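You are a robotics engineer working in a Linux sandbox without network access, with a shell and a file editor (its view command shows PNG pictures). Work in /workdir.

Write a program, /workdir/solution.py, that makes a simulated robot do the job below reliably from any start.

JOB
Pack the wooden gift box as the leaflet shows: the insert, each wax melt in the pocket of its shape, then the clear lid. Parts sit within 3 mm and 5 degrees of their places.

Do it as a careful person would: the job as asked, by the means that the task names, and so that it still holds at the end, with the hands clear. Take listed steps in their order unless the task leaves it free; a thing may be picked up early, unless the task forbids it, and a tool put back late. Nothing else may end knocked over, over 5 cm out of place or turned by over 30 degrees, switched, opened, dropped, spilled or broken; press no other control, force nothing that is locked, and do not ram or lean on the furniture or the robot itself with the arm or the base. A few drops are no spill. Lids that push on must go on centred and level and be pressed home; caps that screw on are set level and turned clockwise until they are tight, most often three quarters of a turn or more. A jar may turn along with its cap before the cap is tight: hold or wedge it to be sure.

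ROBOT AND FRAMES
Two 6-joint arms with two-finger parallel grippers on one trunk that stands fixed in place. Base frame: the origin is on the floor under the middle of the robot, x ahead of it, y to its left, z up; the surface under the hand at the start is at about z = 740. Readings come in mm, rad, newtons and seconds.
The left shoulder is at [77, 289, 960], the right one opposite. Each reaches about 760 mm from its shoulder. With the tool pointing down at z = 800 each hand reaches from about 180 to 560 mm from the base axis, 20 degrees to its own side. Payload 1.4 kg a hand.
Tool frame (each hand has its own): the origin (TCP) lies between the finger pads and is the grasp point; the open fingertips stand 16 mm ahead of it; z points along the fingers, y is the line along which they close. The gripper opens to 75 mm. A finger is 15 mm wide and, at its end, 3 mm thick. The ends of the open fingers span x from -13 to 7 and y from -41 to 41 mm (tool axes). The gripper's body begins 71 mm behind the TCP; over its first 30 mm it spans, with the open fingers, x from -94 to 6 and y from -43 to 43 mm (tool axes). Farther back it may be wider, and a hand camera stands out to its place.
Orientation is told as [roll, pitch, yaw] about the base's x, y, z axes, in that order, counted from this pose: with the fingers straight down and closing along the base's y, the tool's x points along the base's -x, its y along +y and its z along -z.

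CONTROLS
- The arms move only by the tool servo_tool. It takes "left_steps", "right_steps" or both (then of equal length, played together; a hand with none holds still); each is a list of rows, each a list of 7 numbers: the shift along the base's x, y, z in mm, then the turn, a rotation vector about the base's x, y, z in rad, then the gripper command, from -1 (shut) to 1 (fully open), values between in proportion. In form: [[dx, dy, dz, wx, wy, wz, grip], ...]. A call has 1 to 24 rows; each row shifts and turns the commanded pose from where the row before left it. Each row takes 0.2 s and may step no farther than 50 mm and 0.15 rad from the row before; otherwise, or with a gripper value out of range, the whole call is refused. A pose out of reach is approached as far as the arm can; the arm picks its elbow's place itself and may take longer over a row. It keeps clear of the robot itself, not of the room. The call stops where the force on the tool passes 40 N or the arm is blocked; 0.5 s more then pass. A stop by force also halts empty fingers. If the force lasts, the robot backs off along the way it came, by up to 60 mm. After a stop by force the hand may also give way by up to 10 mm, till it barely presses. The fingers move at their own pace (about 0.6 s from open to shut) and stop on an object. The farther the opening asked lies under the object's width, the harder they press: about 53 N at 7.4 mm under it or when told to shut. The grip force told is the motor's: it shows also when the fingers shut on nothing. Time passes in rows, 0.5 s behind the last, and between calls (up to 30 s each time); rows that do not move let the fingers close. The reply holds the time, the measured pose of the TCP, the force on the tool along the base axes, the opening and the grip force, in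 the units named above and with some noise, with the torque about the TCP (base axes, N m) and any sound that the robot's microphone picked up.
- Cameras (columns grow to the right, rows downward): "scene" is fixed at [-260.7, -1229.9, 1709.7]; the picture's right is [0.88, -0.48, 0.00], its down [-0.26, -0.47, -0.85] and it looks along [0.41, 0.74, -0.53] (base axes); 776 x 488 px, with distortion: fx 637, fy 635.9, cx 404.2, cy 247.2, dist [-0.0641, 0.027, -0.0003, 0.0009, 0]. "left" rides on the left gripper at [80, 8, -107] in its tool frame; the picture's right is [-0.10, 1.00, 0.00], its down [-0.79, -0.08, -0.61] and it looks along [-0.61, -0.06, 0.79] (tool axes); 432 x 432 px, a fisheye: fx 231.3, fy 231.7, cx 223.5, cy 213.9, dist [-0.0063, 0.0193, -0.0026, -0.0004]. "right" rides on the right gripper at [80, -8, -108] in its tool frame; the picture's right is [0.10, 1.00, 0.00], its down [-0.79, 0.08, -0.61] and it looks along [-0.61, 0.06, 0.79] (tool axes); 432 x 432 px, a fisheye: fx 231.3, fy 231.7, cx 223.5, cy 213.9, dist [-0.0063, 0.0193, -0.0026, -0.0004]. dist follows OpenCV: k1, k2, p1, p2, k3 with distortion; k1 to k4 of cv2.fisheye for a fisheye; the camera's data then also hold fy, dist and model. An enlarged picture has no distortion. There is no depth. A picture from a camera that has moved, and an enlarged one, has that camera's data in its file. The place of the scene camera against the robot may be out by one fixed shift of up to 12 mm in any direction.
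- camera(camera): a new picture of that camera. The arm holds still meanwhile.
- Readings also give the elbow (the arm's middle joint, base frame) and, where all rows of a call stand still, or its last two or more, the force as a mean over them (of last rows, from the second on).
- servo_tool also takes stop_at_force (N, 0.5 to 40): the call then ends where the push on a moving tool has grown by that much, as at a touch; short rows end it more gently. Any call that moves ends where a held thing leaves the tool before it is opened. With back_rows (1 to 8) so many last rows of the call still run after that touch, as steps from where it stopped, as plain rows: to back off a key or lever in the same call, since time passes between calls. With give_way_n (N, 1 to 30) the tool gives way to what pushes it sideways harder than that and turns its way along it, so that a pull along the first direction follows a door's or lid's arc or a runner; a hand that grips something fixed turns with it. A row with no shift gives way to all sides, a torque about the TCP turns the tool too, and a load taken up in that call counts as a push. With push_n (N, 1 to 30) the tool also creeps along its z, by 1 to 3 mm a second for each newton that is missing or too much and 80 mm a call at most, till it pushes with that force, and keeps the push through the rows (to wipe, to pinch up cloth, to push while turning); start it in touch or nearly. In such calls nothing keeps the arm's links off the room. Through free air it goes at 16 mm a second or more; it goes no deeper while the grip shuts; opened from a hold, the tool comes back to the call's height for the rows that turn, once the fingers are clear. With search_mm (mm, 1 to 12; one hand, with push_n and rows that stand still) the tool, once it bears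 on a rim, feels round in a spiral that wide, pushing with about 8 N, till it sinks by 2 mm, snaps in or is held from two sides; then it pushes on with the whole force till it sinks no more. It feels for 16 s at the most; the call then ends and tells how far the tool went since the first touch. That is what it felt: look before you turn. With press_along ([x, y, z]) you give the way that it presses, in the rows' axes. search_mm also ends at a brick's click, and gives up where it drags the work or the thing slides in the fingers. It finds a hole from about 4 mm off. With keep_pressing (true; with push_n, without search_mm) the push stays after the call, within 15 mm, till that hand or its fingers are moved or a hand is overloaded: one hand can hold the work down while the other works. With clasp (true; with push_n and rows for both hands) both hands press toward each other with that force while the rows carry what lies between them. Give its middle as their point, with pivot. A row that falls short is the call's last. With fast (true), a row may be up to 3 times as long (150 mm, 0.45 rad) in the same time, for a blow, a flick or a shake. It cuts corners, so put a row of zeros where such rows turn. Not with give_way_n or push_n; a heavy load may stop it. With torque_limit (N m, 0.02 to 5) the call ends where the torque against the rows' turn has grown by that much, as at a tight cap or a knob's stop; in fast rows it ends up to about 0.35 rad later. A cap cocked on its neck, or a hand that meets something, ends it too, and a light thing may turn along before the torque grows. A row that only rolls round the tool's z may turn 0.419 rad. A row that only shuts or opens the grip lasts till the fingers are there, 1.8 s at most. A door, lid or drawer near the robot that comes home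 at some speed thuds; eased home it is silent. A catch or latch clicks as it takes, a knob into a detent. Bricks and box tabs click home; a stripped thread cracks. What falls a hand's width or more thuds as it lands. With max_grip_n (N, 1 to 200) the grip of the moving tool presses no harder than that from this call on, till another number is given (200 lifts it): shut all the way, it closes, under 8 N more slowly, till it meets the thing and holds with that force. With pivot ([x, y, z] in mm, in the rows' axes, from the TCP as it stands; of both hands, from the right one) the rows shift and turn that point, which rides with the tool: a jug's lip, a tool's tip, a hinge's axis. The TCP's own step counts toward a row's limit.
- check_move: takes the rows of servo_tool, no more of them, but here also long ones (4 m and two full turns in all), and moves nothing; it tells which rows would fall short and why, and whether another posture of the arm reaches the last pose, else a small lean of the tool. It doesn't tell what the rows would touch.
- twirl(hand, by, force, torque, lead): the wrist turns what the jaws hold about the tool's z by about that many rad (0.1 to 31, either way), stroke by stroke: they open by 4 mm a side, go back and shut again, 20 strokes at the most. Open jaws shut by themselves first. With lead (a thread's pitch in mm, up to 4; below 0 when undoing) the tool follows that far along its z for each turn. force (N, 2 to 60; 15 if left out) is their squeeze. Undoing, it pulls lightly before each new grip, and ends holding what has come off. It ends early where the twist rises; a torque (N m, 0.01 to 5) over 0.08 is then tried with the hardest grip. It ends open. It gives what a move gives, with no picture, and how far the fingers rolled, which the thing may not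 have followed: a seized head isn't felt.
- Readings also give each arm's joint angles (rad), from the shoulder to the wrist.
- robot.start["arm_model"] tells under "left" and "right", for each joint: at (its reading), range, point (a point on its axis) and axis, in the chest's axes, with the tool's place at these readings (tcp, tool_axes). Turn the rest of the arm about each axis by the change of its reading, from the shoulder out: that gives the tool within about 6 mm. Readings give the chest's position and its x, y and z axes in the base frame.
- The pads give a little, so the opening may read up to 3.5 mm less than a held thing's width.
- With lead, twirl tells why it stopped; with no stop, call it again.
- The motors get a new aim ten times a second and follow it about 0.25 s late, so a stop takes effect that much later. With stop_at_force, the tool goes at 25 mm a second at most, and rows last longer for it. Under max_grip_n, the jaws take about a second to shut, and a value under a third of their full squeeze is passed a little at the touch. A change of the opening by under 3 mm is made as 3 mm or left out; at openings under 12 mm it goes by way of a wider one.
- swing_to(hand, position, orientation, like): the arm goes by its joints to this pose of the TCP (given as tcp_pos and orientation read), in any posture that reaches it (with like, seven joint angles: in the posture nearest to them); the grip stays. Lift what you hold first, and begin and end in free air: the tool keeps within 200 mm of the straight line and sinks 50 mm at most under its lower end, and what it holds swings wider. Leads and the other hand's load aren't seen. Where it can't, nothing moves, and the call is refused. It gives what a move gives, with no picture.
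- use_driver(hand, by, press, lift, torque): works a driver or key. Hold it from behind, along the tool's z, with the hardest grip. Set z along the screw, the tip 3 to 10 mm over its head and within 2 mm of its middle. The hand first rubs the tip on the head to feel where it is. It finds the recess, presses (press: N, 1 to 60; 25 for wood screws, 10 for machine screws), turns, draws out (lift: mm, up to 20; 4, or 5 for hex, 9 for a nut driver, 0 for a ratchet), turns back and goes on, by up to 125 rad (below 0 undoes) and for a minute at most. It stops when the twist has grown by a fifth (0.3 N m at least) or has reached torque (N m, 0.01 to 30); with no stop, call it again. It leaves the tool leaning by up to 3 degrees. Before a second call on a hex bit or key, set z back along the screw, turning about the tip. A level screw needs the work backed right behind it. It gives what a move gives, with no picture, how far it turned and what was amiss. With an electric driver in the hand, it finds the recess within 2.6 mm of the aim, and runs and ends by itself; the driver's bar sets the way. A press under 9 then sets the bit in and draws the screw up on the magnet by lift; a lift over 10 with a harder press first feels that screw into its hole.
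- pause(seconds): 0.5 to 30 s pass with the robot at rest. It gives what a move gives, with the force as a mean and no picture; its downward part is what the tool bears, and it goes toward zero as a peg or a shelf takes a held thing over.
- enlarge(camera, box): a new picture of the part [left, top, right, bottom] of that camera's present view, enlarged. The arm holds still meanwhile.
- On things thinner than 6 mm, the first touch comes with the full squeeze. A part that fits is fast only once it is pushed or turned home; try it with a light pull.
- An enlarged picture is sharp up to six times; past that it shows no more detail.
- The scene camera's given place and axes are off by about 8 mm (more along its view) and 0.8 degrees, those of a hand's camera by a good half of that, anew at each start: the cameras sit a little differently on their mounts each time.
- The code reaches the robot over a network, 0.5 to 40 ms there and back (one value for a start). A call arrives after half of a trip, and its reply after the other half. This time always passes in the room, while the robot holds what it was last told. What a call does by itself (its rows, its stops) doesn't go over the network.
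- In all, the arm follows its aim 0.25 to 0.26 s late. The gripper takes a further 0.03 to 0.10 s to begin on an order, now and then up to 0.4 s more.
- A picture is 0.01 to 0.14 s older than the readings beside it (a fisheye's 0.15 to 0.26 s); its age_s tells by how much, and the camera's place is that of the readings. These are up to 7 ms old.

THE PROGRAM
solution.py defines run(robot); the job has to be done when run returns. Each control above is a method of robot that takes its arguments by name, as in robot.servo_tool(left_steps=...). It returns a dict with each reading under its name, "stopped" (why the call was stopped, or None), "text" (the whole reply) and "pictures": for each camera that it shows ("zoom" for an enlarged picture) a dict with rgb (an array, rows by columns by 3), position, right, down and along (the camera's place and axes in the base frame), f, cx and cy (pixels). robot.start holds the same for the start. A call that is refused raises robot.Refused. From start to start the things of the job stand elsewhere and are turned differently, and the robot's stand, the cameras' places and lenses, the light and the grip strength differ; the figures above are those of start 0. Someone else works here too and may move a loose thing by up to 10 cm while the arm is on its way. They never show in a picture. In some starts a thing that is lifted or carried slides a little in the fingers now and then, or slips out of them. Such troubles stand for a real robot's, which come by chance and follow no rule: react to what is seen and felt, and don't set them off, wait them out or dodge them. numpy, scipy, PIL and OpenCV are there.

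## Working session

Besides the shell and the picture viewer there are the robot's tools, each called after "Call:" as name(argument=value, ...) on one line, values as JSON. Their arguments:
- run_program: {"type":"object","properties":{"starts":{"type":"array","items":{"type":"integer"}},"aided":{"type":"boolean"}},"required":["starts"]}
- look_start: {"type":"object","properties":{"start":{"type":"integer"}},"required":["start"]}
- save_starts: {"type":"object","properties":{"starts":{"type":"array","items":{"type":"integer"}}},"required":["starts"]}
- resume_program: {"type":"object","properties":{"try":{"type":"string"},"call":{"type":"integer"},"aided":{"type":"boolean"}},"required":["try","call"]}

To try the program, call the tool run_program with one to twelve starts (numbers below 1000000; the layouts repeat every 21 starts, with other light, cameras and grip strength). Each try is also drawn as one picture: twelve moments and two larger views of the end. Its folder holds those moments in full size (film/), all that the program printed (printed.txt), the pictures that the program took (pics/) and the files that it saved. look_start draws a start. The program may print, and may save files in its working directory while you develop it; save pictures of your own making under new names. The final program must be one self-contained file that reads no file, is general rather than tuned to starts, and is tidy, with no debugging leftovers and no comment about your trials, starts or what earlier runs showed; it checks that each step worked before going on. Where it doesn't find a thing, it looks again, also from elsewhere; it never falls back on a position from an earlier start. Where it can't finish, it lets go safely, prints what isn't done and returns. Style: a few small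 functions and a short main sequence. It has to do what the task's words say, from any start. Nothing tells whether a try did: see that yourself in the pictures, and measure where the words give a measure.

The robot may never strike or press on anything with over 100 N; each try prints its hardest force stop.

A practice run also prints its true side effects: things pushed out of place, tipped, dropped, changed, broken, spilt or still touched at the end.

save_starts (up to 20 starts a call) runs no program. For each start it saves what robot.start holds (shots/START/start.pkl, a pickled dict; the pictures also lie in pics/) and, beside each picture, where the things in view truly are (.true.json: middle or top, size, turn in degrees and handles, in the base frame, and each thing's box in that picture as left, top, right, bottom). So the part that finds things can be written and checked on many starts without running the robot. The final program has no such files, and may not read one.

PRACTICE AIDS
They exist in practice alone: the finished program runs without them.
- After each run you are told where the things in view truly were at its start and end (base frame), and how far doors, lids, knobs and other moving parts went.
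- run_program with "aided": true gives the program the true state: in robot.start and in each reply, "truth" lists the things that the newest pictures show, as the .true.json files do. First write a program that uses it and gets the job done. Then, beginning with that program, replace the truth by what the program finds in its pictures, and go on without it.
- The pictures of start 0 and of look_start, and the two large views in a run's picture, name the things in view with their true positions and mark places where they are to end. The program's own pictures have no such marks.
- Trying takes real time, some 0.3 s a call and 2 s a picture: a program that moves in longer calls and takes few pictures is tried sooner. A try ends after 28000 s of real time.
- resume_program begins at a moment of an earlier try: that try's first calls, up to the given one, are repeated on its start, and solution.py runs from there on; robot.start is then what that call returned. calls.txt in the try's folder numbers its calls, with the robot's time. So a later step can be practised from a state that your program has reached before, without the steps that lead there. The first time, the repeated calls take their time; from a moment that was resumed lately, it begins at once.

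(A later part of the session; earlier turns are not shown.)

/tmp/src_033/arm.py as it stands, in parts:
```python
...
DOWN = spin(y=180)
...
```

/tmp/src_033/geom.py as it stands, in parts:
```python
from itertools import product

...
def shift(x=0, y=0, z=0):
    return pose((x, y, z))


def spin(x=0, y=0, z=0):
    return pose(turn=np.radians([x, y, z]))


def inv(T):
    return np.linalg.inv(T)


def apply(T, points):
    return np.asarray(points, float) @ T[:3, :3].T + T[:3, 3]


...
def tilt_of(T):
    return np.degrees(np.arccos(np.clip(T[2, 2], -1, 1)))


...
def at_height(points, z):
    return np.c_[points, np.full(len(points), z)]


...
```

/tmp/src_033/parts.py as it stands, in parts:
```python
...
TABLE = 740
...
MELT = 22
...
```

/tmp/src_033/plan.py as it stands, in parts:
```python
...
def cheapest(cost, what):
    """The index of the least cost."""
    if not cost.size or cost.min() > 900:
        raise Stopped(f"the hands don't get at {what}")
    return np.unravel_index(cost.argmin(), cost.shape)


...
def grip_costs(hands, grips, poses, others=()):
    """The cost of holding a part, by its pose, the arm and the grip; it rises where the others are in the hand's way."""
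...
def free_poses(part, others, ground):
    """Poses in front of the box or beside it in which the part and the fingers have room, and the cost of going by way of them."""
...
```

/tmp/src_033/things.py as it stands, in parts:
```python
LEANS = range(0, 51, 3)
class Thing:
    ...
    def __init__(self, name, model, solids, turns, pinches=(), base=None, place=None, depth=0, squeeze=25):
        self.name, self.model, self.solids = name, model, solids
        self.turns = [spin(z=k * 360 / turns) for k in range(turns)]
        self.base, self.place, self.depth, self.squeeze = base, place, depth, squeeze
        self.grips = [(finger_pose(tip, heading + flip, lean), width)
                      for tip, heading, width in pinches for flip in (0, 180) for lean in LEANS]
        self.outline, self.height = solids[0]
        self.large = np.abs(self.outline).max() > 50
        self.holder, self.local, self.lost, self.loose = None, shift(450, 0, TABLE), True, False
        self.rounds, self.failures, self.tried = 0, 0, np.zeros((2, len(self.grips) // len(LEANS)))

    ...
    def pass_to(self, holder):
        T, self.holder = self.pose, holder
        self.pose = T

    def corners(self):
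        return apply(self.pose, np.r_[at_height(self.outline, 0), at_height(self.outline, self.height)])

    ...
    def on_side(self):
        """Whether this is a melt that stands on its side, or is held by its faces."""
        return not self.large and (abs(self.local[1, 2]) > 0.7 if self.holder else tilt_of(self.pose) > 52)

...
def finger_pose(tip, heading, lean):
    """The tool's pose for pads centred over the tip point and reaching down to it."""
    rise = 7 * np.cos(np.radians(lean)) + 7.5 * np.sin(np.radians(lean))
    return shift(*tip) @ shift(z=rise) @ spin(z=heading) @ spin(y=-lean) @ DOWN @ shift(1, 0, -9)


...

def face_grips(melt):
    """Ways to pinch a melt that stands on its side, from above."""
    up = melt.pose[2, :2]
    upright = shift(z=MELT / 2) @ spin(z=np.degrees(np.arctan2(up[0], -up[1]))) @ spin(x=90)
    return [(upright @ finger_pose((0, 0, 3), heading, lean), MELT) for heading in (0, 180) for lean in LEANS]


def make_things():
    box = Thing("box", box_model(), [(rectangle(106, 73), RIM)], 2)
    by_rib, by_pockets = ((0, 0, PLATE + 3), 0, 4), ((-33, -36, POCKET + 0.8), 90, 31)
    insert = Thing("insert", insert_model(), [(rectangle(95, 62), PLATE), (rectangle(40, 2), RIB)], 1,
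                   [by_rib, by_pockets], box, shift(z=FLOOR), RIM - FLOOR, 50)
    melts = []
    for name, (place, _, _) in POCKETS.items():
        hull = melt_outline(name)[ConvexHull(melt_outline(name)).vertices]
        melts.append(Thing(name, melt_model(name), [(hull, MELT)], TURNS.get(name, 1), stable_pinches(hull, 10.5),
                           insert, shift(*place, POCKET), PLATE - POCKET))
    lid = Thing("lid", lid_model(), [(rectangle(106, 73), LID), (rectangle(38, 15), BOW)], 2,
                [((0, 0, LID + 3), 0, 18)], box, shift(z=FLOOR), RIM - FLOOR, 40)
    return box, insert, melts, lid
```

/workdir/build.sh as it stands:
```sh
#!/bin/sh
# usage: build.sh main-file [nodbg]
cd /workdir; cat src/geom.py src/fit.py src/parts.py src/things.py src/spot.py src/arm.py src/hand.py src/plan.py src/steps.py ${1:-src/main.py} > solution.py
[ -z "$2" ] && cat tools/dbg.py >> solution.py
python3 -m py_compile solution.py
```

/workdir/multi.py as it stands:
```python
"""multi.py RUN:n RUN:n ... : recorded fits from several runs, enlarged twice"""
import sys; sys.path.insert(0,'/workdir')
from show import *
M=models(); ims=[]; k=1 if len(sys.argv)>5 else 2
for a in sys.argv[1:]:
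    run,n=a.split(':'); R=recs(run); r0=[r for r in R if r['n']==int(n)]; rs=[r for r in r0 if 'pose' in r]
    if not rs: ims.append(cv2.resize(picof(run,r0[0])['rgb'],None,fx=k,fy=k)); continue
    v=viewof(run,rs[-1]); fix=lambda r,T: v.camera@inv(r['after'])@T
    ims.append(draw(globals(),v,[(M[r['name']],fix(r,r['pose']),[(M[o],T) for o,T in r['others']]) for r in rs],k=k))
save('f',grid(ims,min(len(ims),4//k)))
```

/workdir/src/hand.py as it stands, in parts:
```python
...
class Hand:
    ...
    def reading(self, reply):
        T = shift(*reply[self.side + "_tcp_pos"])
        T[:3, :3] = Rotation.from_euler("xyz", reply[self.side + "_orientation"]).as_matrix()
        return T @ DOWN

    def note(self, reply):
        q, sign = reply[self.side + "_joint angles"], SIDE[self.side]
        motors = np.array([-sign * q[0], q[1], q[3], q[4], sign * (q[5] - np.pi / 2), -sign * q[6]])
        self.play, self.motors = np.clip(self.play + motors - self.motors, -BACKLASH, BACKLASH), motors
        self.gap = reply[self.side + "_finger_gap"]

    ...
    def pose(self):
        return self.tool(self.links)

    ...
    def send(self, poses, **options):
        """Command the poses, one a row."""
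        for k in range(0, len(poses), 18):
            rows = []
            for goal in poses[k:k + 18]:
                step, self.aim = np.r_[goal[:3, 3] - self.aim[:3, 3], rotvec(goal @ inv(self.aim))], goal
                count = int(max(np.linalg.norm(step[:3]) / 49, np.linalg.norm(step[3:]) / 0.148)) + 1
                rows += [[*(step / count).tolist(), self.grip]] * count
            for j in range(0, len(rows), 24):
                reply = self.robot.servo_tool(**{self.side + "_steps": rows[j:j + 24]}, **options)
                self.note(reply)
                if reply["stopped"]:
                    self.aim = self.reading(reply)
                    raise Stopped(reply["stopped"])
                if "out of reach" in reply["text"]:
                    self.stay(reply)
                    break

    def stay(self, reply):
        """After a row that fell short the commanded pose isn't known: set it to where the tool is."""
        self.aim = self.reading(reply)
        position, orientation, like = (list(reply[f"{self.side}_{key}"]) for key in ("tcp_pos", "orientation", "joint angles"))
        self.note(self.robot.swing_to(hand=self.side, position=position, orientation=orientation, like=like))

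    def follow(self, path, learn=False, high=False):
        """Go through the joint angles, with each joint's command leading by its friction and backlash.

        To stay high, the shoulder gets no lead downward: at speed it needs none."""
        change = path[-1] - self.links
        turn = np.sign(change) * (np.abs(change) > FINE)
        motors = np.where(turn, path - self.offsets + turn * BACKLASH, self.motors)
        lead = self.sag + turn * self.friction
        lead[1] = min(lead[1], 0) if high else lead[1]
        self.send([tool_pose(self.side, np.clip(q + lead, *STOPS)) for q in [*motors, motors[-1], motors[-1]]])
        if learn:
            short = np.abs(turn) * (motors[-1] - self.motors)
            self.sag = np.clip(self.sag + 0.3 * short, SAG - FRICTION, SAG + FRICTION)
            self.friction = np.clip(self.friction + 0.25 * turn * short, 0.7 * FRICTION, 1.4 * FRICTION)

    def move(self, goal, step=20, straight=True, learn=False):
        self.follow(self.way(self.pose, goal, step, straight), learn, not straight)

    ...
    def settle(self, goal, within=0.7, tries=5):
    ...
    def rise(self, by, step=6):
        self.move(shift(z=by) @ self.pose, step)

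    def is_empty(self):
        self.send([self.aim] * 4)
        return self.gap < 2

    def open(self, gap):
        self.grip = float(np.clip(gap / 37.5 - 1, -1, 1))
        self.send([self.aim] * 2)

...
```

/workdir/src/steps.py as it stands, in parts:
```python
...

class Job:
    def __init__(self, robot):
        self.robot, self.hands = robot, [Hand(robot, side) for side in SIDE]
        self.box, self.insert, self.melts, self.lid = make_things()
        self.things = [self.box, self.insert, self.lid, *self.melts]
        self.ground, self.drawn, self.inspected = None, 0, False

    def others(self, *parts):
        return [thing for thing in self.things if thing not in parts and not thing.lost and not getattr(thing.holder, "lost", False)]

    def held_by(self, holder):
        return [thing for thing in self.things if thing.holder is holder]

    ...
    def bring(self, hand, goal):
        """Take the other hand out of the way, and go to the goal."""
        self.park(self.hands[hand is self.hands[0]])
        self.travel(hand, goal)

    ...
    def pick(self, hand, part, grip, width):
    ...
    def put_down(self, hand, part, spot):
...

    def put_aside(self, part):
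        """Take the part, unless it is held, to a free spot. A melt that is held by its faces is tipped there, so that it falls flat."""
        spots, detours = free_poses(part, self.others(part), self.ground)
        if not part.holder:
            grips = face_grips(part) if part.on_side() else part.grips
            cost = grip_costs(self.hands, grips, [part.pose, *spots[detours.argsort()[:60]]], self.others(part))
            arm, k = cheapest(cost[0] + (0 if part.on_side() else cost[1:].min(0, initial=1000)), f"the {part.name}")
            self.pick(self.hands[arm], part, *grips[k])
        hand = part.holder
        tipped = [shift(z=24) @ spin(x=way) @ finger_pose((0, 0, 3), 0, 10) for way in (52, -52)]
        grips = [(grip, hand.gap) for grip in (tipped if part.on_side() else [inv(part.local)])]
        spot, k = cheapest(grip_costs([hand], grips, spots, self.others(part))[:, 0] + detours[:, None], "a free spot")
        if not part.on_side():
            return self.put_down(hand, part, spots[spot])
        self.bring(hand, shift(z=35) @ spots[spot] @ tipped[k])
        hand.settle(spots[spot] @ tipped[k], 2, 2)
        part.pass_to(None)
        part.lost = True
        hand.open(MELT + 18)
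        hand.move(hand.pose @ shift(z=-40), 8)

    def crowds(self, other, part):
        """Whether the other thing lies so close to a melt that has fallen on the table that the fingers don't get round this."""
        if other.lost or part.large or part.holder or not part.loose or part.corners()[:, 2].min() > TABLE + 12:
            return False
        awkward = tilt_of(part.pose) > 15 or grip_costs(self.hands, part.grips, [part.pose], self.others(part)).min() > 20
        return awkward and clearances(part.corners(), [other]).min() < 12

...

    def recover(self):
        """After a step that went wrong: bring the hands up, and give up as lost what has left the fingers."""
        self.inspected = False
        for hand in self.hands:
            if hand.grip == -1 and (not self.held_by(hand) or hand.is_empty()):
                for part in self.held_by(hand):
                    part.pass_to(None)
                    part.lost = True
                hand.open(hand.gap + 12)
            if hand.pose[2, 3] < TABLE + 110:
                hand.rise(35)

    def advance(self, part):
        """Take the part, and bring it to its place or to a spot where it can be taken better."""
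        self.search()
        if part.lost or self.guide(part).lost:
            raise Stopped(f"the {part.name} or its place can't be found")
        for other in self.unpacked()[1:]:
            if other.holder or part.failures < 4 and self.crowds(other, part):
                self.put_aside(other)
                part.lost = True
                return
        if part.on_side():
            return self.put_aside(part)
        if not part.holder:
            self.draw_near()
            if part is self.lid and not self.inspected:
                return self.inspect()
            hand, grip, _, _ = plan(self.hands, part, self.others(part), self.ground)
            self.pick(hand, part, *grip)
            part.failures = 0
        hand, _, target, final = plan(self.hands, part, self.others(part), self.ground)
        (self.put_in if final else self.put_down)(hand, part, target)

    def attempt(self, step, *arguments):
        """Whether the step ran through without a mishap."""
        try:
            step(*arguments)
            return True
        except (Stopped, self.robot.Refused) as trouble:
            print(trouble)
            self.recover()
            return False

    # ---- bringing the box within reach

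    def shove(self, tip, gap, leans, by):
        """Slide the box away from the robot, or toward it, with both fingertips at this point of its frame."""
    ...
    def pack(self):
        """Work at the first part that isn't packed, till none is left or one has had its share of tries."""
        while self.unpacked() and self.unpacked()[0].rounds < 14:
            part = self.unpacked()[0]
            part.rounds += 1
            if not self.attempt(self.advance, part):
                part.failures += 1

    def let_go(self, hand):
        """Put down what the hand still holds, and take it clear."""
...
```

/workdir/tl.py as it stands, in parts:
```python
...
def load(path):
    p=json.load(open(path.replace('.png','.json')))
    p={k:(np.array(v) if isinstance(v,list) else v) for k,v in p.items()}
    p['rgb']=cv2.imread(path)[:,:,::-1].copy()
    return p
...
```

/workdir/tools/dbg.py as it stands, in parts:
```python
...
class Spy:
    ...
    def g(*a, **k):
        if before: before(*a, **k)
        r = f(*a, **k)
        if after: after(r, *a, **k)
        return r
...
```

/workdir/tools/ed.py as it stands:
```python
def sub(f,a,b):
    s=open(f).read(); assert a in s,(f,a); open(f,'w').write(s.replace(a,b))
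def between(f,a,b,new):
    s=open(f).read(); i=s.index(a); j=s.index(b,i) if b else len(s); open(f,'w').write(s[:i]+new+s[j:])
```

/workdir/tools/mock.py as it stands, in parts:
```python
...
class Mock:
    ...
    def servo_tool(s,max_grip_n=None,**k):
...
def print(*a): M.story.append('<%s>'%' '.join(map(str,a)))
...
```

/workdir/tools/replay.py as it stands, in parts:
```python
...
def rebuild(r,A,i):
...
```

```bash
cd /workdir; cat runs/03[0-4]_*/log.txt | grep '!!' | sed 's/[0-9]\+/N/g' | cut -c1-150 | sort | uniq -c | sort -rn | head; python3 multi.py 034_start43:119 034_start53:117
```

```text
      3    !!STOP stopped in row N (right hand): the held thing left the tool; the commanded pose is now the measured one
      2    !!STOP stopped in row N (left hand): the held thing left the tool; the commanded pose is now the measured one
      1    !! heard: thud
```

View /workdir/v/f.png

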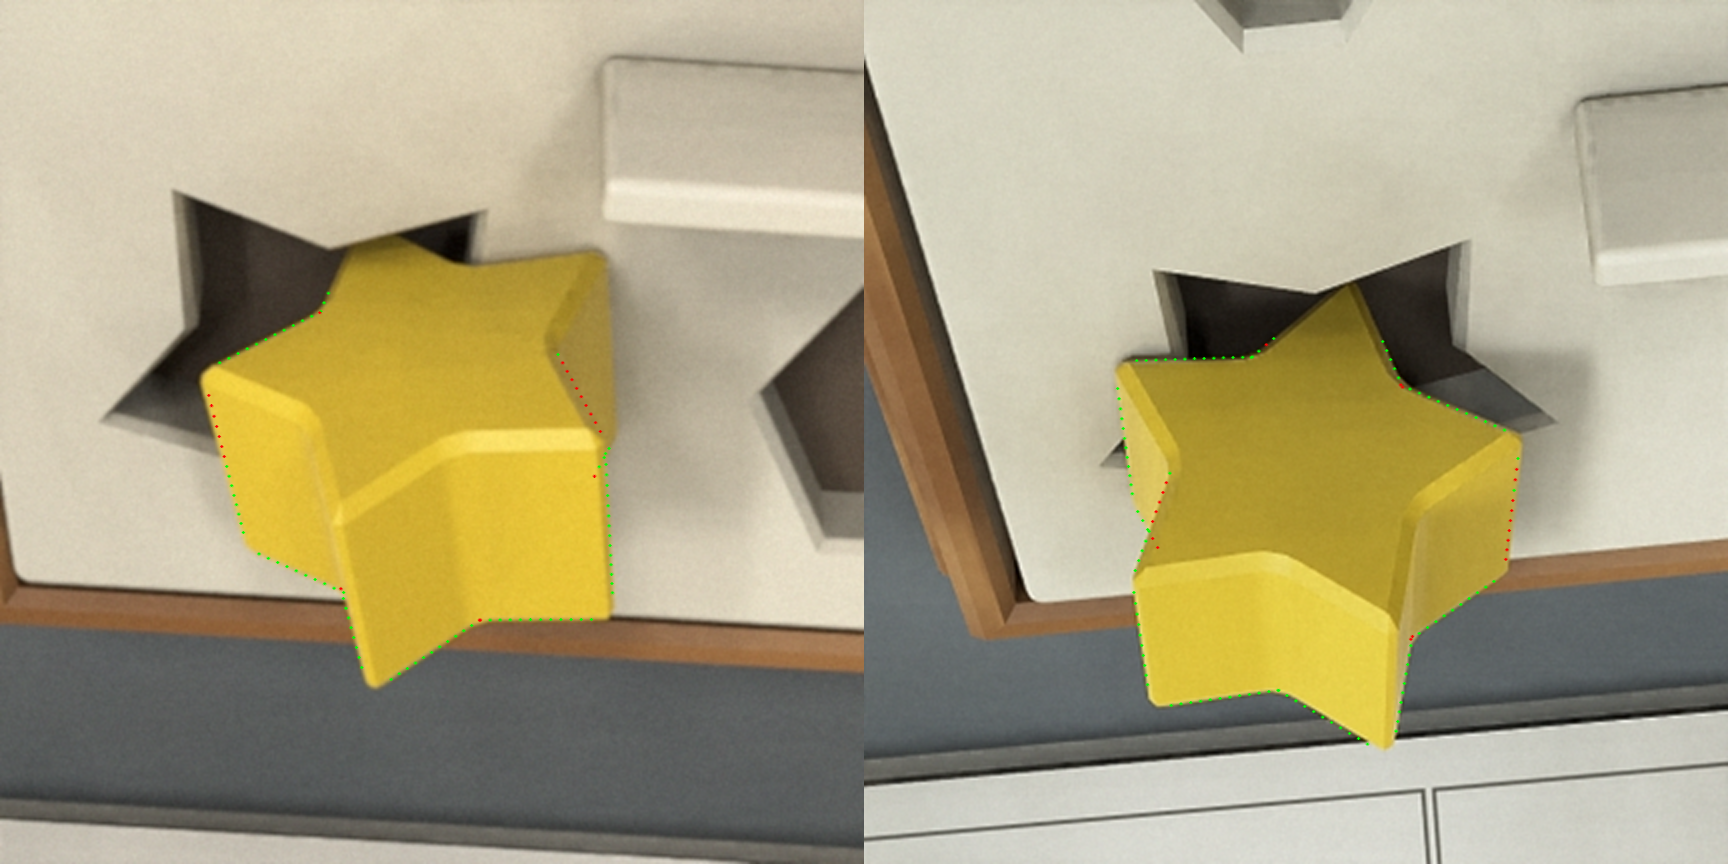

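```bash
cd /workdir && PYTHONPATH=tools python3 - <<'E'
from ed import *
between('src/things.py','def face_grips','def make_things','''def leaning_grips(pinches, frame=np.eye(4)):
    """Tool poses and widths for pinches given by tip point, heading and width."""
    return [(frame @ finger_pose(tip, heading + flip, lean), width) for tip, heading, width in pinches for flip in (0, 180) for lean in LEANS]


def side_grips(melt):
    """Ways to pinch a melt that stands on its side, from above: by its faces, or where it is widest."""
    up = melt.pose[2, :2]
    upright = shift(z=MELT / 2) @ spin(z=np.degrees(np.arctan2(up[0], -up[1]))) @ spin(x=90)
    x, _, z = apply(inv(upright), at_height(melt.outline, 0)).T
    low = min(3, z[x < x.min() + 1].max() - 5, z[x > x.max() - 1].max() - 5)
    return leaning_grips([((0, 0, 3), 0, MELT), (((x.min() + x.max()) / 2, 0, low), 90, np.ptp(x))], upright)


''')
sub('src/things.py','''        self.grips = [(finger_pose(tip, heading + flip, lean), width)
                      for tip, heading, width in pinches for flip in (0, 180) for lean in LEANS]
''','''        self.grips = leaning_grips(pinches)
''')
sub('src/things.py','''        """Whether this is a melt that stands on its side, or is held by its faces."""
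        return not self.large and (abs(self.local[1, 2]) > 0.7 if self.holder else tilt_of(self.pose) > 52)''',
'''        """Whether this is a melt that stands on its side, or is held so that it can't be set down flat."""
        return not self.large and (tilt_of(DOWN @ self.local) > 60 if self.holder else tilt_of(self.pose) > 52)''')
between('src/steps.py','    def put_aside(self','        spot, k = cheapest','''    def put_aside(self, part):
        """Take the part, unless it is held, to a free spot. A melt that stood on its side is tipped there, so that it falls flat."""
        spots, detours = free_poses(part, self.others(part), self.ground)
        if not part.holder:
            grips = side_grips(part) if part.on_side() else part.grips
            cost = grip_costs(self.hands, grips, [part.pose, *spots[detours.argsort()[:60]]], self.others(part))
            later = [width / 4 for _, width in grips] if part.on_side() else cost[1:].min(0, initial=1000)
            arm, k = cheapest(cost[0] + later, f"the {part.name}")
            self.pick(self.hands[arm], part, *grips[k])
        hand = part.holder
        tipped = [shift(z=24) @ spin(x=way) @ finger_pose((0, 0, 3), 0, lean) for way in (52, 0, -52) for lean in range(-50, 61, 10)]
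        tipped = [grip for grip in tipped if abs((grip @ part.local)[2, 2]) > 0.74]
        grips = [(grip, hand.gap) for grip in (tipped if part.on_side() else [inv(part.local)])]
''')
sub('src/steps.py','        hand.open(MELT + 18)\n','        hand.open(hand.gap + 18)\n')
between('src/steps.py','    def recover(self):','    def advance(self','''    def recover(self, hand):
        """After a step that went wrong: bring the hand up, and give up as lost what has left the fingers."""
        if hand.grip == -1 and (not self.held_by(hand) or hand.is_empty()):
            for part in self.held_by(hand):
                part.pass_to(None)
                part.lost = True
            hand.open(hand.gap + 12)
        if hand.pose[2, 3] < TABLE + 110:
            hand.rise(35)
        hand.stay()

''')
sub('src/steps.py','''            print(trouble)
            self.recover()
            return False
''','''            print(trouble)
        self.inspected = False
        for hand in self.hands:
            with suppress(Stopped, self.robot.Refused):
                self.recover(hand)
        return False
''')
sub('src/steps.py','''                part.failures += 1
''','''                part.failures += 1
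                part.lost |= part.failures % 3 == 0 and not part.holder
''')
between('src/hand.py','                if "out of reach" in reply','    def follow(self','''                if "out of reach" in reply["text"]:
                    self.stay()
                    break

    def stay(self):
        """Set the commanded pose to where the tool is. It isn't known after a row that fell short, nor after a stop of either hand."""
        reply = self.robot.pause(seconds=0.5)
        position, orientation, like = (list(reply[f"{self.side}_{key}"]) for key in ("tcp_pos", "orientation", "joint angles"))
        self.aim = self.reading(reply)
        self.note(self.robot.swing_to(hand=self.side, position=position, orientation=orientation, like=like))

''')
sub('src/geom.py','from itertools import product','from contextlib import suppress\nfrom itertools import product')
E
grep -n "DOWN = " src/*.py; grep -n "def pause\|def swing_to" tools/mock.py
cat > /tmp/seg.py <<'E'
import sys; sys.path.insert(0,'/workdir/tools'); sys.argv=sys.argv[:1]
from replay import *
for run,n in [('034_start43',119),('034_start53',117),('033_start45',122),('033_start45',228),('033_start51',248)]:
    A=pickle.load(open(f'/workdir/runs/{run}/rec.pkl','rb')); r=[r for r in A if r['n']<=n and r.get('ok')][-1]; i=0
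    job,h,v,t=rebuild(r,A,i); t.loose=True; t.pose=r['pose']; c0=time.time()
    x,y=job.box.pose[:2,3]; job.ground=(x,y,300)
    grips=side_grips(t); cost=grip_costs(job.hands,grips,[t.pose],job.others(t))[0]+[w/4 for _,w in grips]
    arm,k=cheapest(cost,''); hand=job.hands[arm]; G=t.pose@grips[k][0]
    print(run,t.name,t.on_side(),hand.side,'lean',LEANS[k%17],'width %.1f cost %.1f'%(grips[k][1],cost.min()),G[:3,3],t.corners().mean(0))
    local=inv(grips[k][0]); print('  held tilt %.0f'%tilt_of(DOWN@local))
    tipped=[shift(z=24) @ spin(x=way) @ finger_pose((0, 0, 3), 0, lean) for way in (52, 0, -52) for lean in range(-50, 61, 10)]
    tipped=[g for g in tipped if abs((g@local)[2,2])>.74]
    spots,det=free_poses(t,job.others(t),job.ground)
    c=grip_costs([hand],[(g,grips[k][1]) for g in tipped],spots,job.others(t))[:,0]+det[:,None]; s,j=cheapest(c,'')
    P=spots[s]@tipped[j]@local; t.pose=P
    print('  ',len(tipped),len(spots),'%.1f'%c.min(),P[:3,3],'tilt %.0f lowest %.1f'%(tilt_of(P),t.corners()[:,2].min()-740),'tool lean %.0f'%tilt_of(spots[s]@tipped[j]@DOWN),'%.1fs'%(time.time()-c0))
E
python3 /tmp/seg.py
```

```text
src/arm.py:8:DOWN = spin(y=180)
034_start43 star True right lean 18 width 38.1 cost 9.6 [ 546.4 -130.6  779.4] [ 549.5 -127.9  767.3]
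  held tilt 108
   3 923 2.1 [ 394.1 -157.9  774.9] tilt 138 lowest 5.2 tool lean 30 0.3s
034_start53 star True left lean 39 width 38.3 cost 10.3 [603.8   8.  780.5] [609.8   5.8 769.4]
  held tilt 129
   5 1151 2.1 [380.5 137.2 777.9] tilt 139 lowest 8.1 tool lean 10 0.4s
033_start45 star True right lean 15 width 22.0 cost 5.7 [497.4 -61.7 793.3] [497.5 -58.4 773.2]
  held tilt 90
   24 1350 3.5 [394.2 -73.8 771.9] tilt 142 lowest 2.5 tool lean 52 1.7s
033_start45 hexagon True right lean 18 width 22.0 cost 5.7 [480.2 -23.7 787.1] [480.5 -19.9 766.9]
  held tilt 90
   24 1512 3.5 [374.6 -21.5 754.5] tilt 38 lowest 2.7 tool lean 52 1.7s
033_start51 hexagon True right lean 12 width 22.0 cost 6.9 [366.3  93.4 776.7] [366.3  96.3 756.7]
  held tilt 90
   24 1332 3.4 [336.1  77.7 772. ] tilt 142 lowest 3.4 tool lean 52 1.5s
```

```bash
cd /workdir && PYTHONPATH=tools python3 - <<'E'
from ed import *
between('src/steps.py','    def put_aside(self','    def crowds(self','''    def put_aside(self, part):
        """Take the part, unless it is held, to a free spot. A melt that stood on its side is tipped there, so that it falls flat."""
        standing, others = part.on_side(), self.others(part)
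        spots, detours = free_poses(part, others, self.ground)
        if not part.holder:
            grips = side_grips(part) if standing else part.grips
            cost = grip_costs(self.hands, grips, [part.pose, *spots[detours.argsort()[:60]]], others)
            later = [width / 4 for _, width in grips] if standing else cost[1:].min(0, initial=1000)
            arm, k = cheapest(cost[0] + later, f"the {part.name}")
            self.pick(self.hands[arm], part, *grips[k])
        hand = part.holder
        tipped = [grip for grip in TIPPED if standing and abs((grip @ part.local)[2, 2]) > 0.74]
        grips = [(grip, hand.gap) for grip in tipped or [inv(part.local)]]
        spot, k = cheapest(grip_costs([hand], grips, spots, others)[:, 0] + detours[:, None], "a free spot")
        if not tipped:
            return self.put_down(hand, part, spots[spot])
        self.bring(hand, shift(z=35) @ spots[spot] @ tipped[k])
        hand.settle(spots[spot] @ tipped[k], 2, 2)
        part.pass_to(None)
        part.lost = True
        hand.open(hand.gap + 18)
        hand.move(hand.pose @ shift(z=-40), 8)

''')
sub('src/steps.py','''

class Job:''','''TIPPED = [shift(z=24) @ spin(x=way) @ finger_pose((0, 0, 3), 0, lean) for way in (52, 0, -52) for lean in range(-50, 61, 10)]


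class Job:''')
E
sed -n 1,16p src/steps.py | cut -c1-120; grep -n "def \|class " tools/mock.py
```

```text
# ---------------------------------------------------------------- the steps

PARK = {side: shift(290, 390 * sign, 940) @ spin(z=-15 * sign) @ DOWN for side, sign in SIDE.items()}
LOOKOUTS = [(arm, shift(x, y * sign, 930) @ spin(y=-lean) @ DOWN)
            for spots in ([(460, 170, 10), (330, 170, 0)], [(520, 140, 24), (480, 300, 10), (330, 300, 0), (400, 30, 5)]
            for arm, sign in enumerate(SIDE.values()) for x, y, lean in spots]
HOOKS = {  # where the fingertips draw the box, and their gap, till this part is in: behind the rim, in its pocket, behi
    "insert": ((0, -44, FLOOR + 3), 54), "square": ((0, -31, FLOOR + POCKET + 1.5), 16), "lid": ((0, 22, RIM + 3), 54),
}
TIPPED = [shift(z=24) @ spin(x=way) @ finger_pose((0, 0, 3), 0, lean) for way in (52, 0, -52) for lean in range(-50, 61,


class Job:
    def __init__(self, robot):
5:class Mock:
7:    def __init__(s,n,rng):
15:        class H: pass
19:    def reply(s):
24:    def servo_tool(s,max_grip_n=None,**k):
53:    def warn(s,w):
55:def lookat(hand,*a,**k):
58:def likely_poses(view,thing):
61:def fallen_poses(view,thing): return [thing.pose]
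62:def measure(job,hand,view,thing,off,strict=0,poses=None):
67:def hook(name,f):
69:    def h(*a,**k): f(*a,**k); return g(*a,**k)
73:def sh(j,tip,gap,leans,by): M.story.append('shove%d'%by); M.tray=i=M.things['box'].holder or M.things['box']; M.after=i.pose@shift(y=by)
75:def rise(h,by,step=6):
80:def print(*a): M.story.append('<%s>'%' '.join(map(str,a)))
```

```bash
cd /workdir && PYTHONPATH=tools python3 - <<'E'
from ed import *
sub('tools/mock.py','    def servo_tool(s,','    def pause(s,**k): return s.reply()\n    def swing_to(s,**k): return s.reply()\n    def servo_tool(s,')
E
./build.sh && timeout 500 python3 tools/mock.py 2 1 17 19 2>&1 | tail -4 | cut -c1-200; ./build.sh; cat tools/drop.py >> solution.py; python3 -m py_compile solution.py
```

```text
1 164 SSSS insR15 staR18 hexR24 heaR33 triR6 squR12 droR21 lidL45
17 192 SS insR39 staR33 hexL33 heaL0 v heaL30 triR21 squL24 droL0 shove-40 lidL33 shove39
19 213 SSS insR27 v insR39 staR42 hexR45 heaR0 v heaL42 triR30 squR36 droL30 shove-100 lidL36 shove99
```

Call:
run_program(starts=[43,53,54,58,59,61], aided=true)

```text
start 43: the program ran to its end; ended at 1087 s after 703 calls; force stops 0; side effects: none; picture: runs/037_start43/film.png
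truly, at the start (base frame, mm): cream box insert middle [515.0, -271.0, 754.0], turned -2.0 degrees; pink heart wax melt middle [311.0, 11.0, 751.0], turned -24.0 degrees; orange hexagon wax melt middle [343.0, 131.0, 751.0], turned 179.0 degrees; yellow star wax melt middle [388.0, 18.0, 751.0], turned 54.0 degrees; blue drop wax melt middle [372.0, -93.0, 751.0], turned 18.0 degrees; green square wax melt middle [366.0, -290.0, 751.0], turned 154.0 degrees; purple triangle wax melt middle [362.0, -212.0, 751.0], turned 86.0 degrees; clear ribboned lid middle [498.0, 144.0, 767.0], turned -5.0 degrees; mould funnel middle [373.0, 315.0, 754.0], turned -80.0 degrees; wooden gift box middle [518.0, -75.0, 749.0], turned -90.0 degrees; pink mould half middle [478.0, 320.0, 786.0], turned -70.0 degrees; yellow mould band middle [343.0, 415.0, 746.0], turned -99.0 degrees
truly, at the end (base frame, mm): cream box insert middle [511.0, -79.0, 760.0], turned -90.0 degrees; pink heart wax melt middle [541.0, -18.0, 761.0], turned -90.0 degrees; orange hexagon wax melt middle [543.0, -80.0, 761.0], turned 90.0 degrees; yellow star wax melt middle [545.0, -141.0, 761.0], turned 89.0 degrees; blue drop wax melt middle [481.0, -18.0, 761.0], turned -90.0 degrees; green square wax melt middle [479.0, -80.0, 761.0], turned -179.0 degrees; purple triangle wax melt middle [478.0, -138.0, 761.0], turned 30.0 degrees; clear ribboned lid middle [512.0, -79.0, 773.0], turned -90.0 degrees; yellow mould band middle [343.0, 415.0, 746.0], turned -99.0 degrees; mould funnel middle [373.0, 315.0, 754.0], turned -80.0 degrees; red mould band middle [343.0, 515.0, 746.0], turned -85.0 degrees; pink mould half middle [478.0, 320.0, 786.0], turned -70.0 degrees; steel mould foot middle [458.0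, 465.0, 757.0], turned -90.0 degrees; blue mould band middle [373.0, 615.0, 746.0], turned -78.0 degrees; pink mould half middle [478.0, 605.0, 786.0], turned 75.0 degrees; pin stand middle [463.0, 700.0, 767.0], turned -90.0 degrees
DROPPED insert 20/41
DROPPED star 11/17
the star isn't where it was
the star isn't where it was
the star isn't where it was
DROPPED hexagon 8/16
DROPPED heart 4/24
DROPPED triangle 11/16
DROPPED square 4/15
DROPPED drop 8/34
DROPPED lid 14/31

start 53: the program ran to its end; ended at 1322 s after 875 calls; force stops 0; side effects: none; picture: runs/037_start53/film.png
truly, at the start (base frame, mm): cream box insert middle [542.0, -162.0, 754.0], turned -179.0 degrees; pink heart wax melt middle [421.0, -23.0, 751.0], turned -87.0 degrees; orange hexagon wax melt middle [425.0, 69.0, 751.0], turned 13.0 degrees; yellow star wax melt middle [389.0, 210.0, 751.0], turned 0.0 degrees; blue drop wax melt middle [457.0, 142.0, 751.0], turned -22.0 degrees; green square wax melt middle [399.0, -100.0, 751.0], turned -118.0 degrees; purple triangle wax melt middle [341.0, 10.0, 751.0], turned -16.0 degrees; clear ribboned lid middle [548.0, 314.0, 767.0], turned -10.0 degrees; wooden gift box middle [568.0, 75.0, 749.0], turned -90.0 degrees; mould funnel middle [423.0, 465.0, 754.0], turned -80.0 degrees; pink mould half middle [528.0, 470.0, 786.0], turned -70.0 degrees; yellow mould band middle [393.0, 565.0, 746.0], turned -99.0 degrees; leaflet middle [782.0, 75.0, 873.0], turned -90.0 degrees
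truly, at the end (base frame, mm): cream box insert middle [547.0, 78.0, 760.0], turned -91.0 degrees; pink heart wax melt middle [577.0, 140.0, 761.0], turned -91.0 degrees; orange hexagon wax melt middle [579.0, 77.0, 761.0], turned 28.0 degrees; yellow star wax melt middle [579.0, 18.0, 761.0], turned 160.0 degrees; blue drop wax melt middle [517.0, 141.0, 761.0], turned -93.0 degrees; green square wax melt middle [514.0, 79.0, 761.0], turned -91.0 degrees; purple triangle wax melt middle [512.0, 14.0, 761.0], turned -30.0 degrees; clear ribboned lid middle [547.0, 78.0, 773.0], turned -91.0 degrees; mould funnel middle [423.0, 465.0, 754.0], turned -80.0 degrees; yellow mould band middle [393.0, 565.0, 746.0], turned -99.0 degrees; pink mould half middle [528.0, 470.0, 786.0], turned -70.0 degrees; red mould band middle [393.0, 665.0, 746.0], turned -85.0 degrees; steel mould foot middle [508.0, 615.0, 757.0], turned -90.0 degrees; blue mould band middle [423.0, 765.0, 746.0], turned -78.0 degrees
the insert isn't where it was
DROPPED insert 13/27
DROPPED star 10/16
DROPPED hexagon 6/12
DROPPED heart 3/19
DROPPED triangle 11/16
DROPPED square 4/14
DROPPED drop 5/22
DROPPED lid 13/29

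start 54: the program ran to its end; ended at 1219 s after 778 calls; force stops 0; side effects: none; picture: runs/037_start54/film.png
truly, at the start (base frame, mm): cream box insert middle [519.0, -292.0, 754.0], turned -14.0 degrees; pink heart wax melt middle [453.0, -93.0, 751.0], turned -149.0 degrees; orange hexagon wax melt middle [403.0, 73.0, 751.0], turned -72.0 degrees; yellow star wax melt middle [342.0, 6.0, 751.0], turned -165.0 degrees; blue drop wax melt middle [391.0, -60.0, 751.0], turned 82.0 degrees; green square wax melt middle [364.0, -313.0, 751.0], turned 80.0 degrees; purple triangle wax melt middle [354.0, 146.0, 751.0], turned 60.0 degrees; clear ribboned lid middle [552.0, 153.0, 767.0], turned -2.0 degrees; mould funnel middle [423.0, 315.0, 754.0], turned -80.0 degrees; wooden gift box middle [568.0, -75.0, 749.0], turned -90.0 degrees; pink mould half middle [528.0, 320.0, 786.0], turned -70.0 degrees; yellow mould band middle [393.0, 415.0, 746.0], turned -99.0 degrees
truly, at the end (base frame, mm): cream box insert middle [538.0, -79.0, 760.0], turned -91.0 degrees; pink heart wax melt middle [570.0, -18.0, 761.0], turned -92.0 degrees; orange hexagon wax melt middle [570.0, -80.0, 761.0], turned -92.0 degrees; yellow star wax melt middle [567.0, -142.0, 761.0], turned 126.0 degrees; blue drop wax melt middle [510.0, -17.0, 761.0], turned -92.0 degrees; green square wax melt middle [506.0, -79.0, 761.0], turned 89.0 degrees; purple triangle wax melt middle [503.0, -137.0, 761.0], turned 29.0 degrees; clear ribboned lid middle [539.0, -79.0, 773.0], turned 89.0 degrees; yellow mould band middle [393.0, 415.0, 746.0], turned -99.0 degrees; mould funnel middle [423.0, 315.0, 754.0], turned -80.0 degrees; red mould band middle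 [393.0, 515.0, 746.0], turned -85.0 degrees; pink mould half middle [528.0, 320.0, 786.0], turned -70.0 degrees; steel mould foot middle [508.0, 465.0, 757.0], turned -90.0 degrees; blue mould band middle [423.0, 615.0, 746.0], turned -78.0 degrees; pink mould half middle [528.0, 605.0, 786.0], turned 75.0 degrees; pin stand middle [513.0, 700.0, 767.0], turned -90.0 degrees
the insert isn't where it was
DROPPED insert 24/50
DROPPED star 16/24
DROPPED hexagon 8/15
DROPPED heart 4/25
DROPPED triangle 14/19
DROPPED square 4/16
DROPPED drop 6/25
DROPPED lid 4/10

start 58: the program ran to its end; ended at 769 s after 505 calls; force stops 0; side effects: none; picture: runs/037_start58/film.png
truly, at the start (base frame, mm): cream box insert middle [463.0, -106.0, 754.0], turned -5.0 degrees; pink heart wax melt middle [350.0, 299.0, 751.0], turned 126.0 degrees; orange hexagon wax melt middle [454.0, 103.0, 751.0], turned -156.0 degrees; yellow star wax melt middle [388.0, 155.0, 751.0], turned -65.0 degrees; blue drop wax melt middle [345.0, 2.0, 751.0], turned -74.0 degrees; green square wax melt middle [348.0, 65.0, 751.0], turned -80.0 degrees; purple triangle wax melt middle [416.0, 239.0, 751.0], turned -75.0 degrees; clear ribboned lid middle [500.0, 359.0, 767.0], turned 1.0 degrees; wooden gift box middle [568.0, 125.0, 749.0], turned -90.0 degrees; mould funnel middle [423.0, 515.0, 754.0], turned -80.0 degrees; pink mould half middle [528.0, 520.0, 786.0], turned -70.0 degrees
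truly, at the end (base frame, mm): cream box insert middle [576.0, 138.0, 760.0], turned -90.0 degrees; pink heart wax melt middle [607.0, 200.0, 761.0], turned -89.0 degrees; orange hexagon wax melt middle [609.0, 137.0, 761.0], turned 151.0 degrees; yellow star wax melt middle [610.0, 76.0, 761.0], turned -90.0 degrees; blue drop wax melt middle [345.0, 2.0, 751.0], turned -74.0 degrees; green square wax melt middle [348.0, 65.0, 751.0], turned -80.0 degrees; purple triangle wax melt middle [550.0, 84.0, 768.0], turned -96.0 degrees; clear ribboned lid middle [500.0, 359.0, 767.0], turned 1.0 degrees; mould funnel middle [423.0, 515.0, 754.0], turned -80.0 degrees; yellow mould band middle [393.0, 615.0, 746.0], turned -99.0 degrees; pink mould half middle [528.0, 520.0, 786.0], turned -70.0 degrees; red mould band middle [393.0, 715.0, 746.0], turned -85.0 degrees; steel mould foot middle [508.0, 665.0, 757.0], turned -90.0 degrees; wooden gift box middle [576.0, 137.0, 749.0], turned -89.0 degrees
DROPPED insert 5/11
DROPPED star 9/14
DROPPED hexagon 6/11
DROPPED heart 12/64
DROPPED triangle 9/13
the hands don't get at the triangle or its place
the hands don't get at the triangle or its place
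the hand is held up
the hands don't get at the triangle or its place
the hands don't get at the triangle or its place
the hands don't get at the triangle or its place
the hands don't get at the triangle or its place
the hands don't get at the triangle or its place
the hands don't get at the triangle or its place
the hands don't get at the triangle or its place
the hands don't get at the triangle or its place
the triangle isn't where it was
the hands don't get at the triangle or its place
not done: triangle
not done: square
not done: drop
not done: lid

start 59: the program ran to its end; ended at 1331 s after 822 calls; force stops 0; side effects: none; picture: runs/037_start59/film.png
truly, at the start (base frame, mm): cream box insert middle [551.0, -183.0, 754.0], turned 12.0 degrees; pink heart wax melt middle [329.0, 217.0, 751.0], turned 167.0 degrees; orange hexagon wax melt middle [359.0, 81.0, 751.0], turned -19.0 degrees; yellow star wax melt middle [333.0, -51.0, 751.0], turned -56.0 degrees; blue drop wax melt middle [439.0, 49.0, 751.0], turned 46.0 degrees; green square wax melt middle [373.0, -141.0, 751.0], turned 171.0 degrees; purple triangle wax melt middle [417.0, -65.0, 751.0], turned 105.0 degrees; clear ribboned lid middle [512.0, 243.0, 767.0], turned 7.0 degrees; wooden gift box middle [568.0, 25.0, 749.0], turned -90.0 degrees; mould funnel middle [423.0, 415.0, 754.0], turned -80.0 degrees; pink mould half middle [528.0, 420.0, 786.0], turned -70.0 degrees
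truly, at the end (base frame, mm): cream box insert middle [573.0, 27.0, 760.0], turned -91.0 degrees; pink heart wax melt middle [605.0, 88.0, 761.0], turned -92.0 degrees; orange hexagon wax melt middle [605.0, 25.0, 761.0], turned -32.0 degrees; yellow star wax melt middle [602.0, -35.0, 761.0], turned 53.0 degrees; blue drop wax melt middle [544.0, 89.0, 761.0], turned -90.0 degrees; green square wax melt middle [541.0, 28.0, 761.0], turned 178.0 degrees; purple triangle wax melt middle [538.0, -38.0, 761.0], turned 150.0 degrees; clear ribboned lid middle [575.0, 27.0, 773.0], turned -91.0 degrees; mould funnel middle [423.0, 415.0, 754.0], turned -80.0 degrees; yellow mould band middle [393.0, 515.0, 746.0], turned -99.0 degrees; pink mould half middle [528.0, 420.0, 786.0], turned -70.0 degrees; red mould band middle [393.0, 615.0, 746.0], turned -85.0 degrees; steel mould foot middle [508.0, 565.0, 757.0], turned -90.0 degrees; blue mould band middle [423.0, 715.0, 746.0], turned -78.0 degrees; pink mould half middle [528.0, 705.0, 786.0], turned 75.0 degrees
the insert isn't where it was
DROPPED insert 5/11
DROPPED star 10/16
DROPPED hexagon 8/15
the hexagon isn't where it was
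DROPPED heart 9/49
DROPPED triangle 14/20
DROPPED square 4/16
DROPPED drop 13/56
DROPPED lid 16/35

start 61: the program ran to its end; ended at 1450 s after 913 calls; force stops 0; side effects: none; picture: runs/037_start61/film.png
truly, at the start (base frame, mm): cream box insert middle [616.0, -217.0, 754.0], turned 2.0 degrees; pink heart wax melt middle [464.0, -159.0, 751.0], turned -171.0 degrees; orange hexagon wax melt middle [405.0, 81.0, 751.0], turned 65.0 degrees; yellow star wax melt middle [424.0, -24.0, 751.0], turned 53.0 degrees; blue drop wax melt middle [396.0, 227.0, 751.0], turned -164.0 degrees; green square wax melt middle [407.0, -209.0, 751.0], turned -12.0 degrees; purple triangle wax melt middle [458.0, -95.0, 751.0], turned 154.0 degrees; clear ribboned lid middle [568.0, 180.0, 767.0], turned 3.0 degrees; mould funnel middle [473.0, 365.0, 754.0], turned -80.0 degrees; wooden gift box middle [618.0, -25.0, 749.0], turned -90.0 degrees; pink mould half middle [578.0, 370.0, 786.0], turned -70.0 degrees; yellow mould band middle [443.0, 465.0, 746.0], turned -99.0 degrees
truly, at the end (base frame, mm): cream box insert middle [631.0, -15.0, 760.0], turned -88.0 degrees; pink heart wax melt middle [659.0, 48.0, 761.0], turned -89.0 degrees; orange hexagon wax melt middle [662.0, -14.0, 761.0], turned -146.0 degrees; yellow star wax melt middle [666.0, -78.0, 761.0], turned -159.0 degrees; blue drop wax melt middle [396.0, 227.0, 751.0], turned -164.0 degrees; green square wax melt middle [407.0, -209.0, 751.0], turned -12.0 degrees; purple triangle wax melt middle [598.0, -82.0, 761.0], turned 151.0 degrees; clear ribboned lid middle [568.0, 180.0, 767.0], turned 3.0 degrees; yellow mould band middle [443.0, 465.0, 746.0], turned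 -99.0 degrees; mould funnel middle [473.0, 365.0, 754.0], turned -80.0 degrees; red mould band middle [443.0, 565.0, 746.0], turned -85.0 degrees; pink mould half middle [578.0, 370.0, 786.0], turned -70.0 degrees; steel mould foot middle [558.0, 515.0, 757.0], turned -90.0 degrees; blue mould band middle [473.0, 665.0, 746.0], turned -78.0 degrees; pink mould half middle [578.0, 655.0, 786.0], turned 75.0 degrees
DROPPED insert 4/10
DROPPED star 11/17
the star didn't sink home
DROPPED hexagon 8/16
DROPPED heart 5/31
the heart isn't where it was
DROPPED triangle 8/11
the triangle isn't where it was
the triangle isn't where it was
the fingers missed the triangle
the fingers missed the triangle
the triangle has moved
the triangle isn't where it was
the triangle isn't where it was
the triangle isn't where it was
the triangle isn't where it was
the triangle isn't where it was
the triangle isn't where it was
the triangle isn't where it was
the triangle isn't where it was
not done: triangle
not done: square
not done: drop
not done: lid
```

```bash
cd /workdir; for s in 53 54 59; do echo == $s; grep -m1 -B7 "insert isn't" runs/037_start$s/log.txt | grep -v swoop | cut -c1-140; done; s=58;  n=$(grep -n "DROPPED triangle" runs/037_start$s/log.txt | cut -d: -f1); echo == $s; sed -n "$n,$((n+60))p" runs/037_start$s/log.txt | grep -v "swoop\|RECOVER\|travel" | cut -c1-140 | head -26
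```

```text
== 53
  travel l [-0.3  2.8  3.6] stretch 334
  travel r [ 7.   1.4 13.8] stretch 476
  #26 insert ok 0.92(4) f294 [ 539.3 -158.   738.9] yaw -176.9 tilt 0.2 true [542.0, -162.0] z740.0 yaw -179.0 tilt 0
  settle x3 [1.1 0.6 1. ] 0.3deg F [-1.5 -0.1  2.3]
  #30 insert FAIL 0.11(2) f302 [ 539.3 -158.   738.9] yaw -176.9 tilt 0.2 true [578.0, -117.0] z740.0 yaw -178.0 tilt 0
  #31 insert FAIL 0.09(4) f284 [ 539.3 -158.   738.9] yaw -176.9 tilt 0.2 true [578.0, -117.0] z740.0 yaw -178.0 tilt 0
  #32 insert FAIL 0.20(4) f230 [ 539.3 -158.   738.9] yaw -176.9 tilt 0.2 true [578.0, -117.0] z740.0 yaw -178.0 tilt 0
PRINT #32 the insert isn't where it was
== 54
SURVEY #31 lost [] right [ -0.    8.4  -1.1 -55.8 -11.2 -12.7]
 plan right width 31 lean 24 head 75>-1 
PICK #31 t40 right insert  
  travel r [ 7.9  0.8 10.8] stretch 408
  #36 insert FAIL 0.20(4) f230 [ 517.  -291.2  739.3] yaw -14.9 tilt 0.1 true [566.0, -322.0] z740.0 yaw -14.0 tilt 0
  #37 insert FAIL 0.23(4) f230 [ 517.  -291.2  739.3] yaw -14.9 tilt 0.1 true [566.0, -322.0] z740.0 yaw -14.0 tilt 0
  #38 insert FAIL 0.22(4) f230 [ 517.  -291.2  739.3] yaw -14.9 tilt 0.1 true [566.0, -322.0] z740.0 yaw -14.0 tilt 0
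PRINT #38 the insert isn't where it was
== 59
 plan right width 31 lean 36 head 101>-2 
PICK #24 t22 right insert  
  travel l [4.5 2.5 2.3] stretch 344
  travel r [ 4.1 -1.2  2.1] stretch 460
  #32 insert FAIL 0.21(4) f230 [ 540.1 -188.   739.9] yaw 10.5 tilt 0.1 true [492.0, -223.0] z740.0 yaw 12.0 tilt 0
  #33 insert FAIL 0.23(4) f230 [ 540.1 -188.   739.9] yaw 10.5 tilt 0.1 true [492.0, -223.0] z740.0 yaw 12.0 tilt 0
  #34 insert FAIL 0.24(4) f230 [ 540.1 -188.   739.9] yaw 10.5 tilt 0.1 true [492.0, -223.0] z740.0 yaw 12.0 tilt 0
PRINT #34 the insert isn't where it was
== 58
PRINT #391 DROPPED triangle 9/13
  #401 triangle ok 0.92(4) f1139 [567.9  63.4 734.2] yaw -114.6 tilt 39.3 true [538.0, 70.0] z749.0 yaw -95.0 tilt 21
SURVEY #401 lost [] left [ -0.   14.8   4.    9.2 -66.4  31.1]
PRINT #401 the hands don't get at the triangle or its place
PRINT #405 the hands don't get at the triangle or its place
  #412 triangle ok 0.93(4) f984 [555.2  61.3 744.7] yaw 28.9 tilt 39.7 true [538.0, 70.0] z749.0 yaw -95.0 tilt 21
SURVEY #412 lost [] left [ -0.   14.8   4.    9.2 -66.4  31.1]
 plan right width 33 lean 22 head 149>29 
PICK #412 t626 right triangle  
  #420 triangle ok 0.77(9) f911 [552.6  73.1 734. ] yaw 23.3 tilt 38.4 true [538.0, 70.0] z749.0 yaw -95.0 tilt 21
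  settle x5 [4.4 2.2 7.8] 1.3deg F [0.7 1.2 8.5]
  #426 triangle FAIL 0.23(2) f1343 [552.6  73.1 734. ] yaw 23.3 tilt 38.4 true [544.0, 75.0] z749.0 yaw -96.0 tilt 22
  #427 triangle ok 0.73(9) f1034 [547.9  83.7 733. ] yaw 25.7 tilt 37.7 true [544.0, 75.0] z749.0 yaw -96.0 tilt 22
PRINT #429 the hand is held up
PRINT #434 the hands don't get at the triangle or its place
PRINT #439 the hands don't get at the triangle or its place
  #452 triangle ok 0.71(9) f1117 [570.1  74.6 738. ] yaw -97.2 tilt 39.5 true [550.0, 84.0] z749.0 yaw -96.0 tilt 22
SURVEY #452 lost [] left [ -0.   14.8   4.    9.2 -66.4  31.1]
PRINT #452 the hands don't get at the triangle or its place
PRINT #456 the hands don't get at the triangle or its place
PRINT #460 the hands don't get at the triangle or its place
  #467 triangle ok 0.90(4) f1023 [570.   73.4 734.4] yaw -112.7 tilt 28.7 true [550.0, 84.0] z749.0 yaw -96.0 tilt 22
SURVEY #467 lost [] left [ -0.   14.8   4.    9.2 -66.4  31.1]
PRINT #467 the hands don't get at the triangle or its place
PRINT #471 the hands don't get at the triangle or its place
PRINT #475 the hands don't get at the triangle or its place
```

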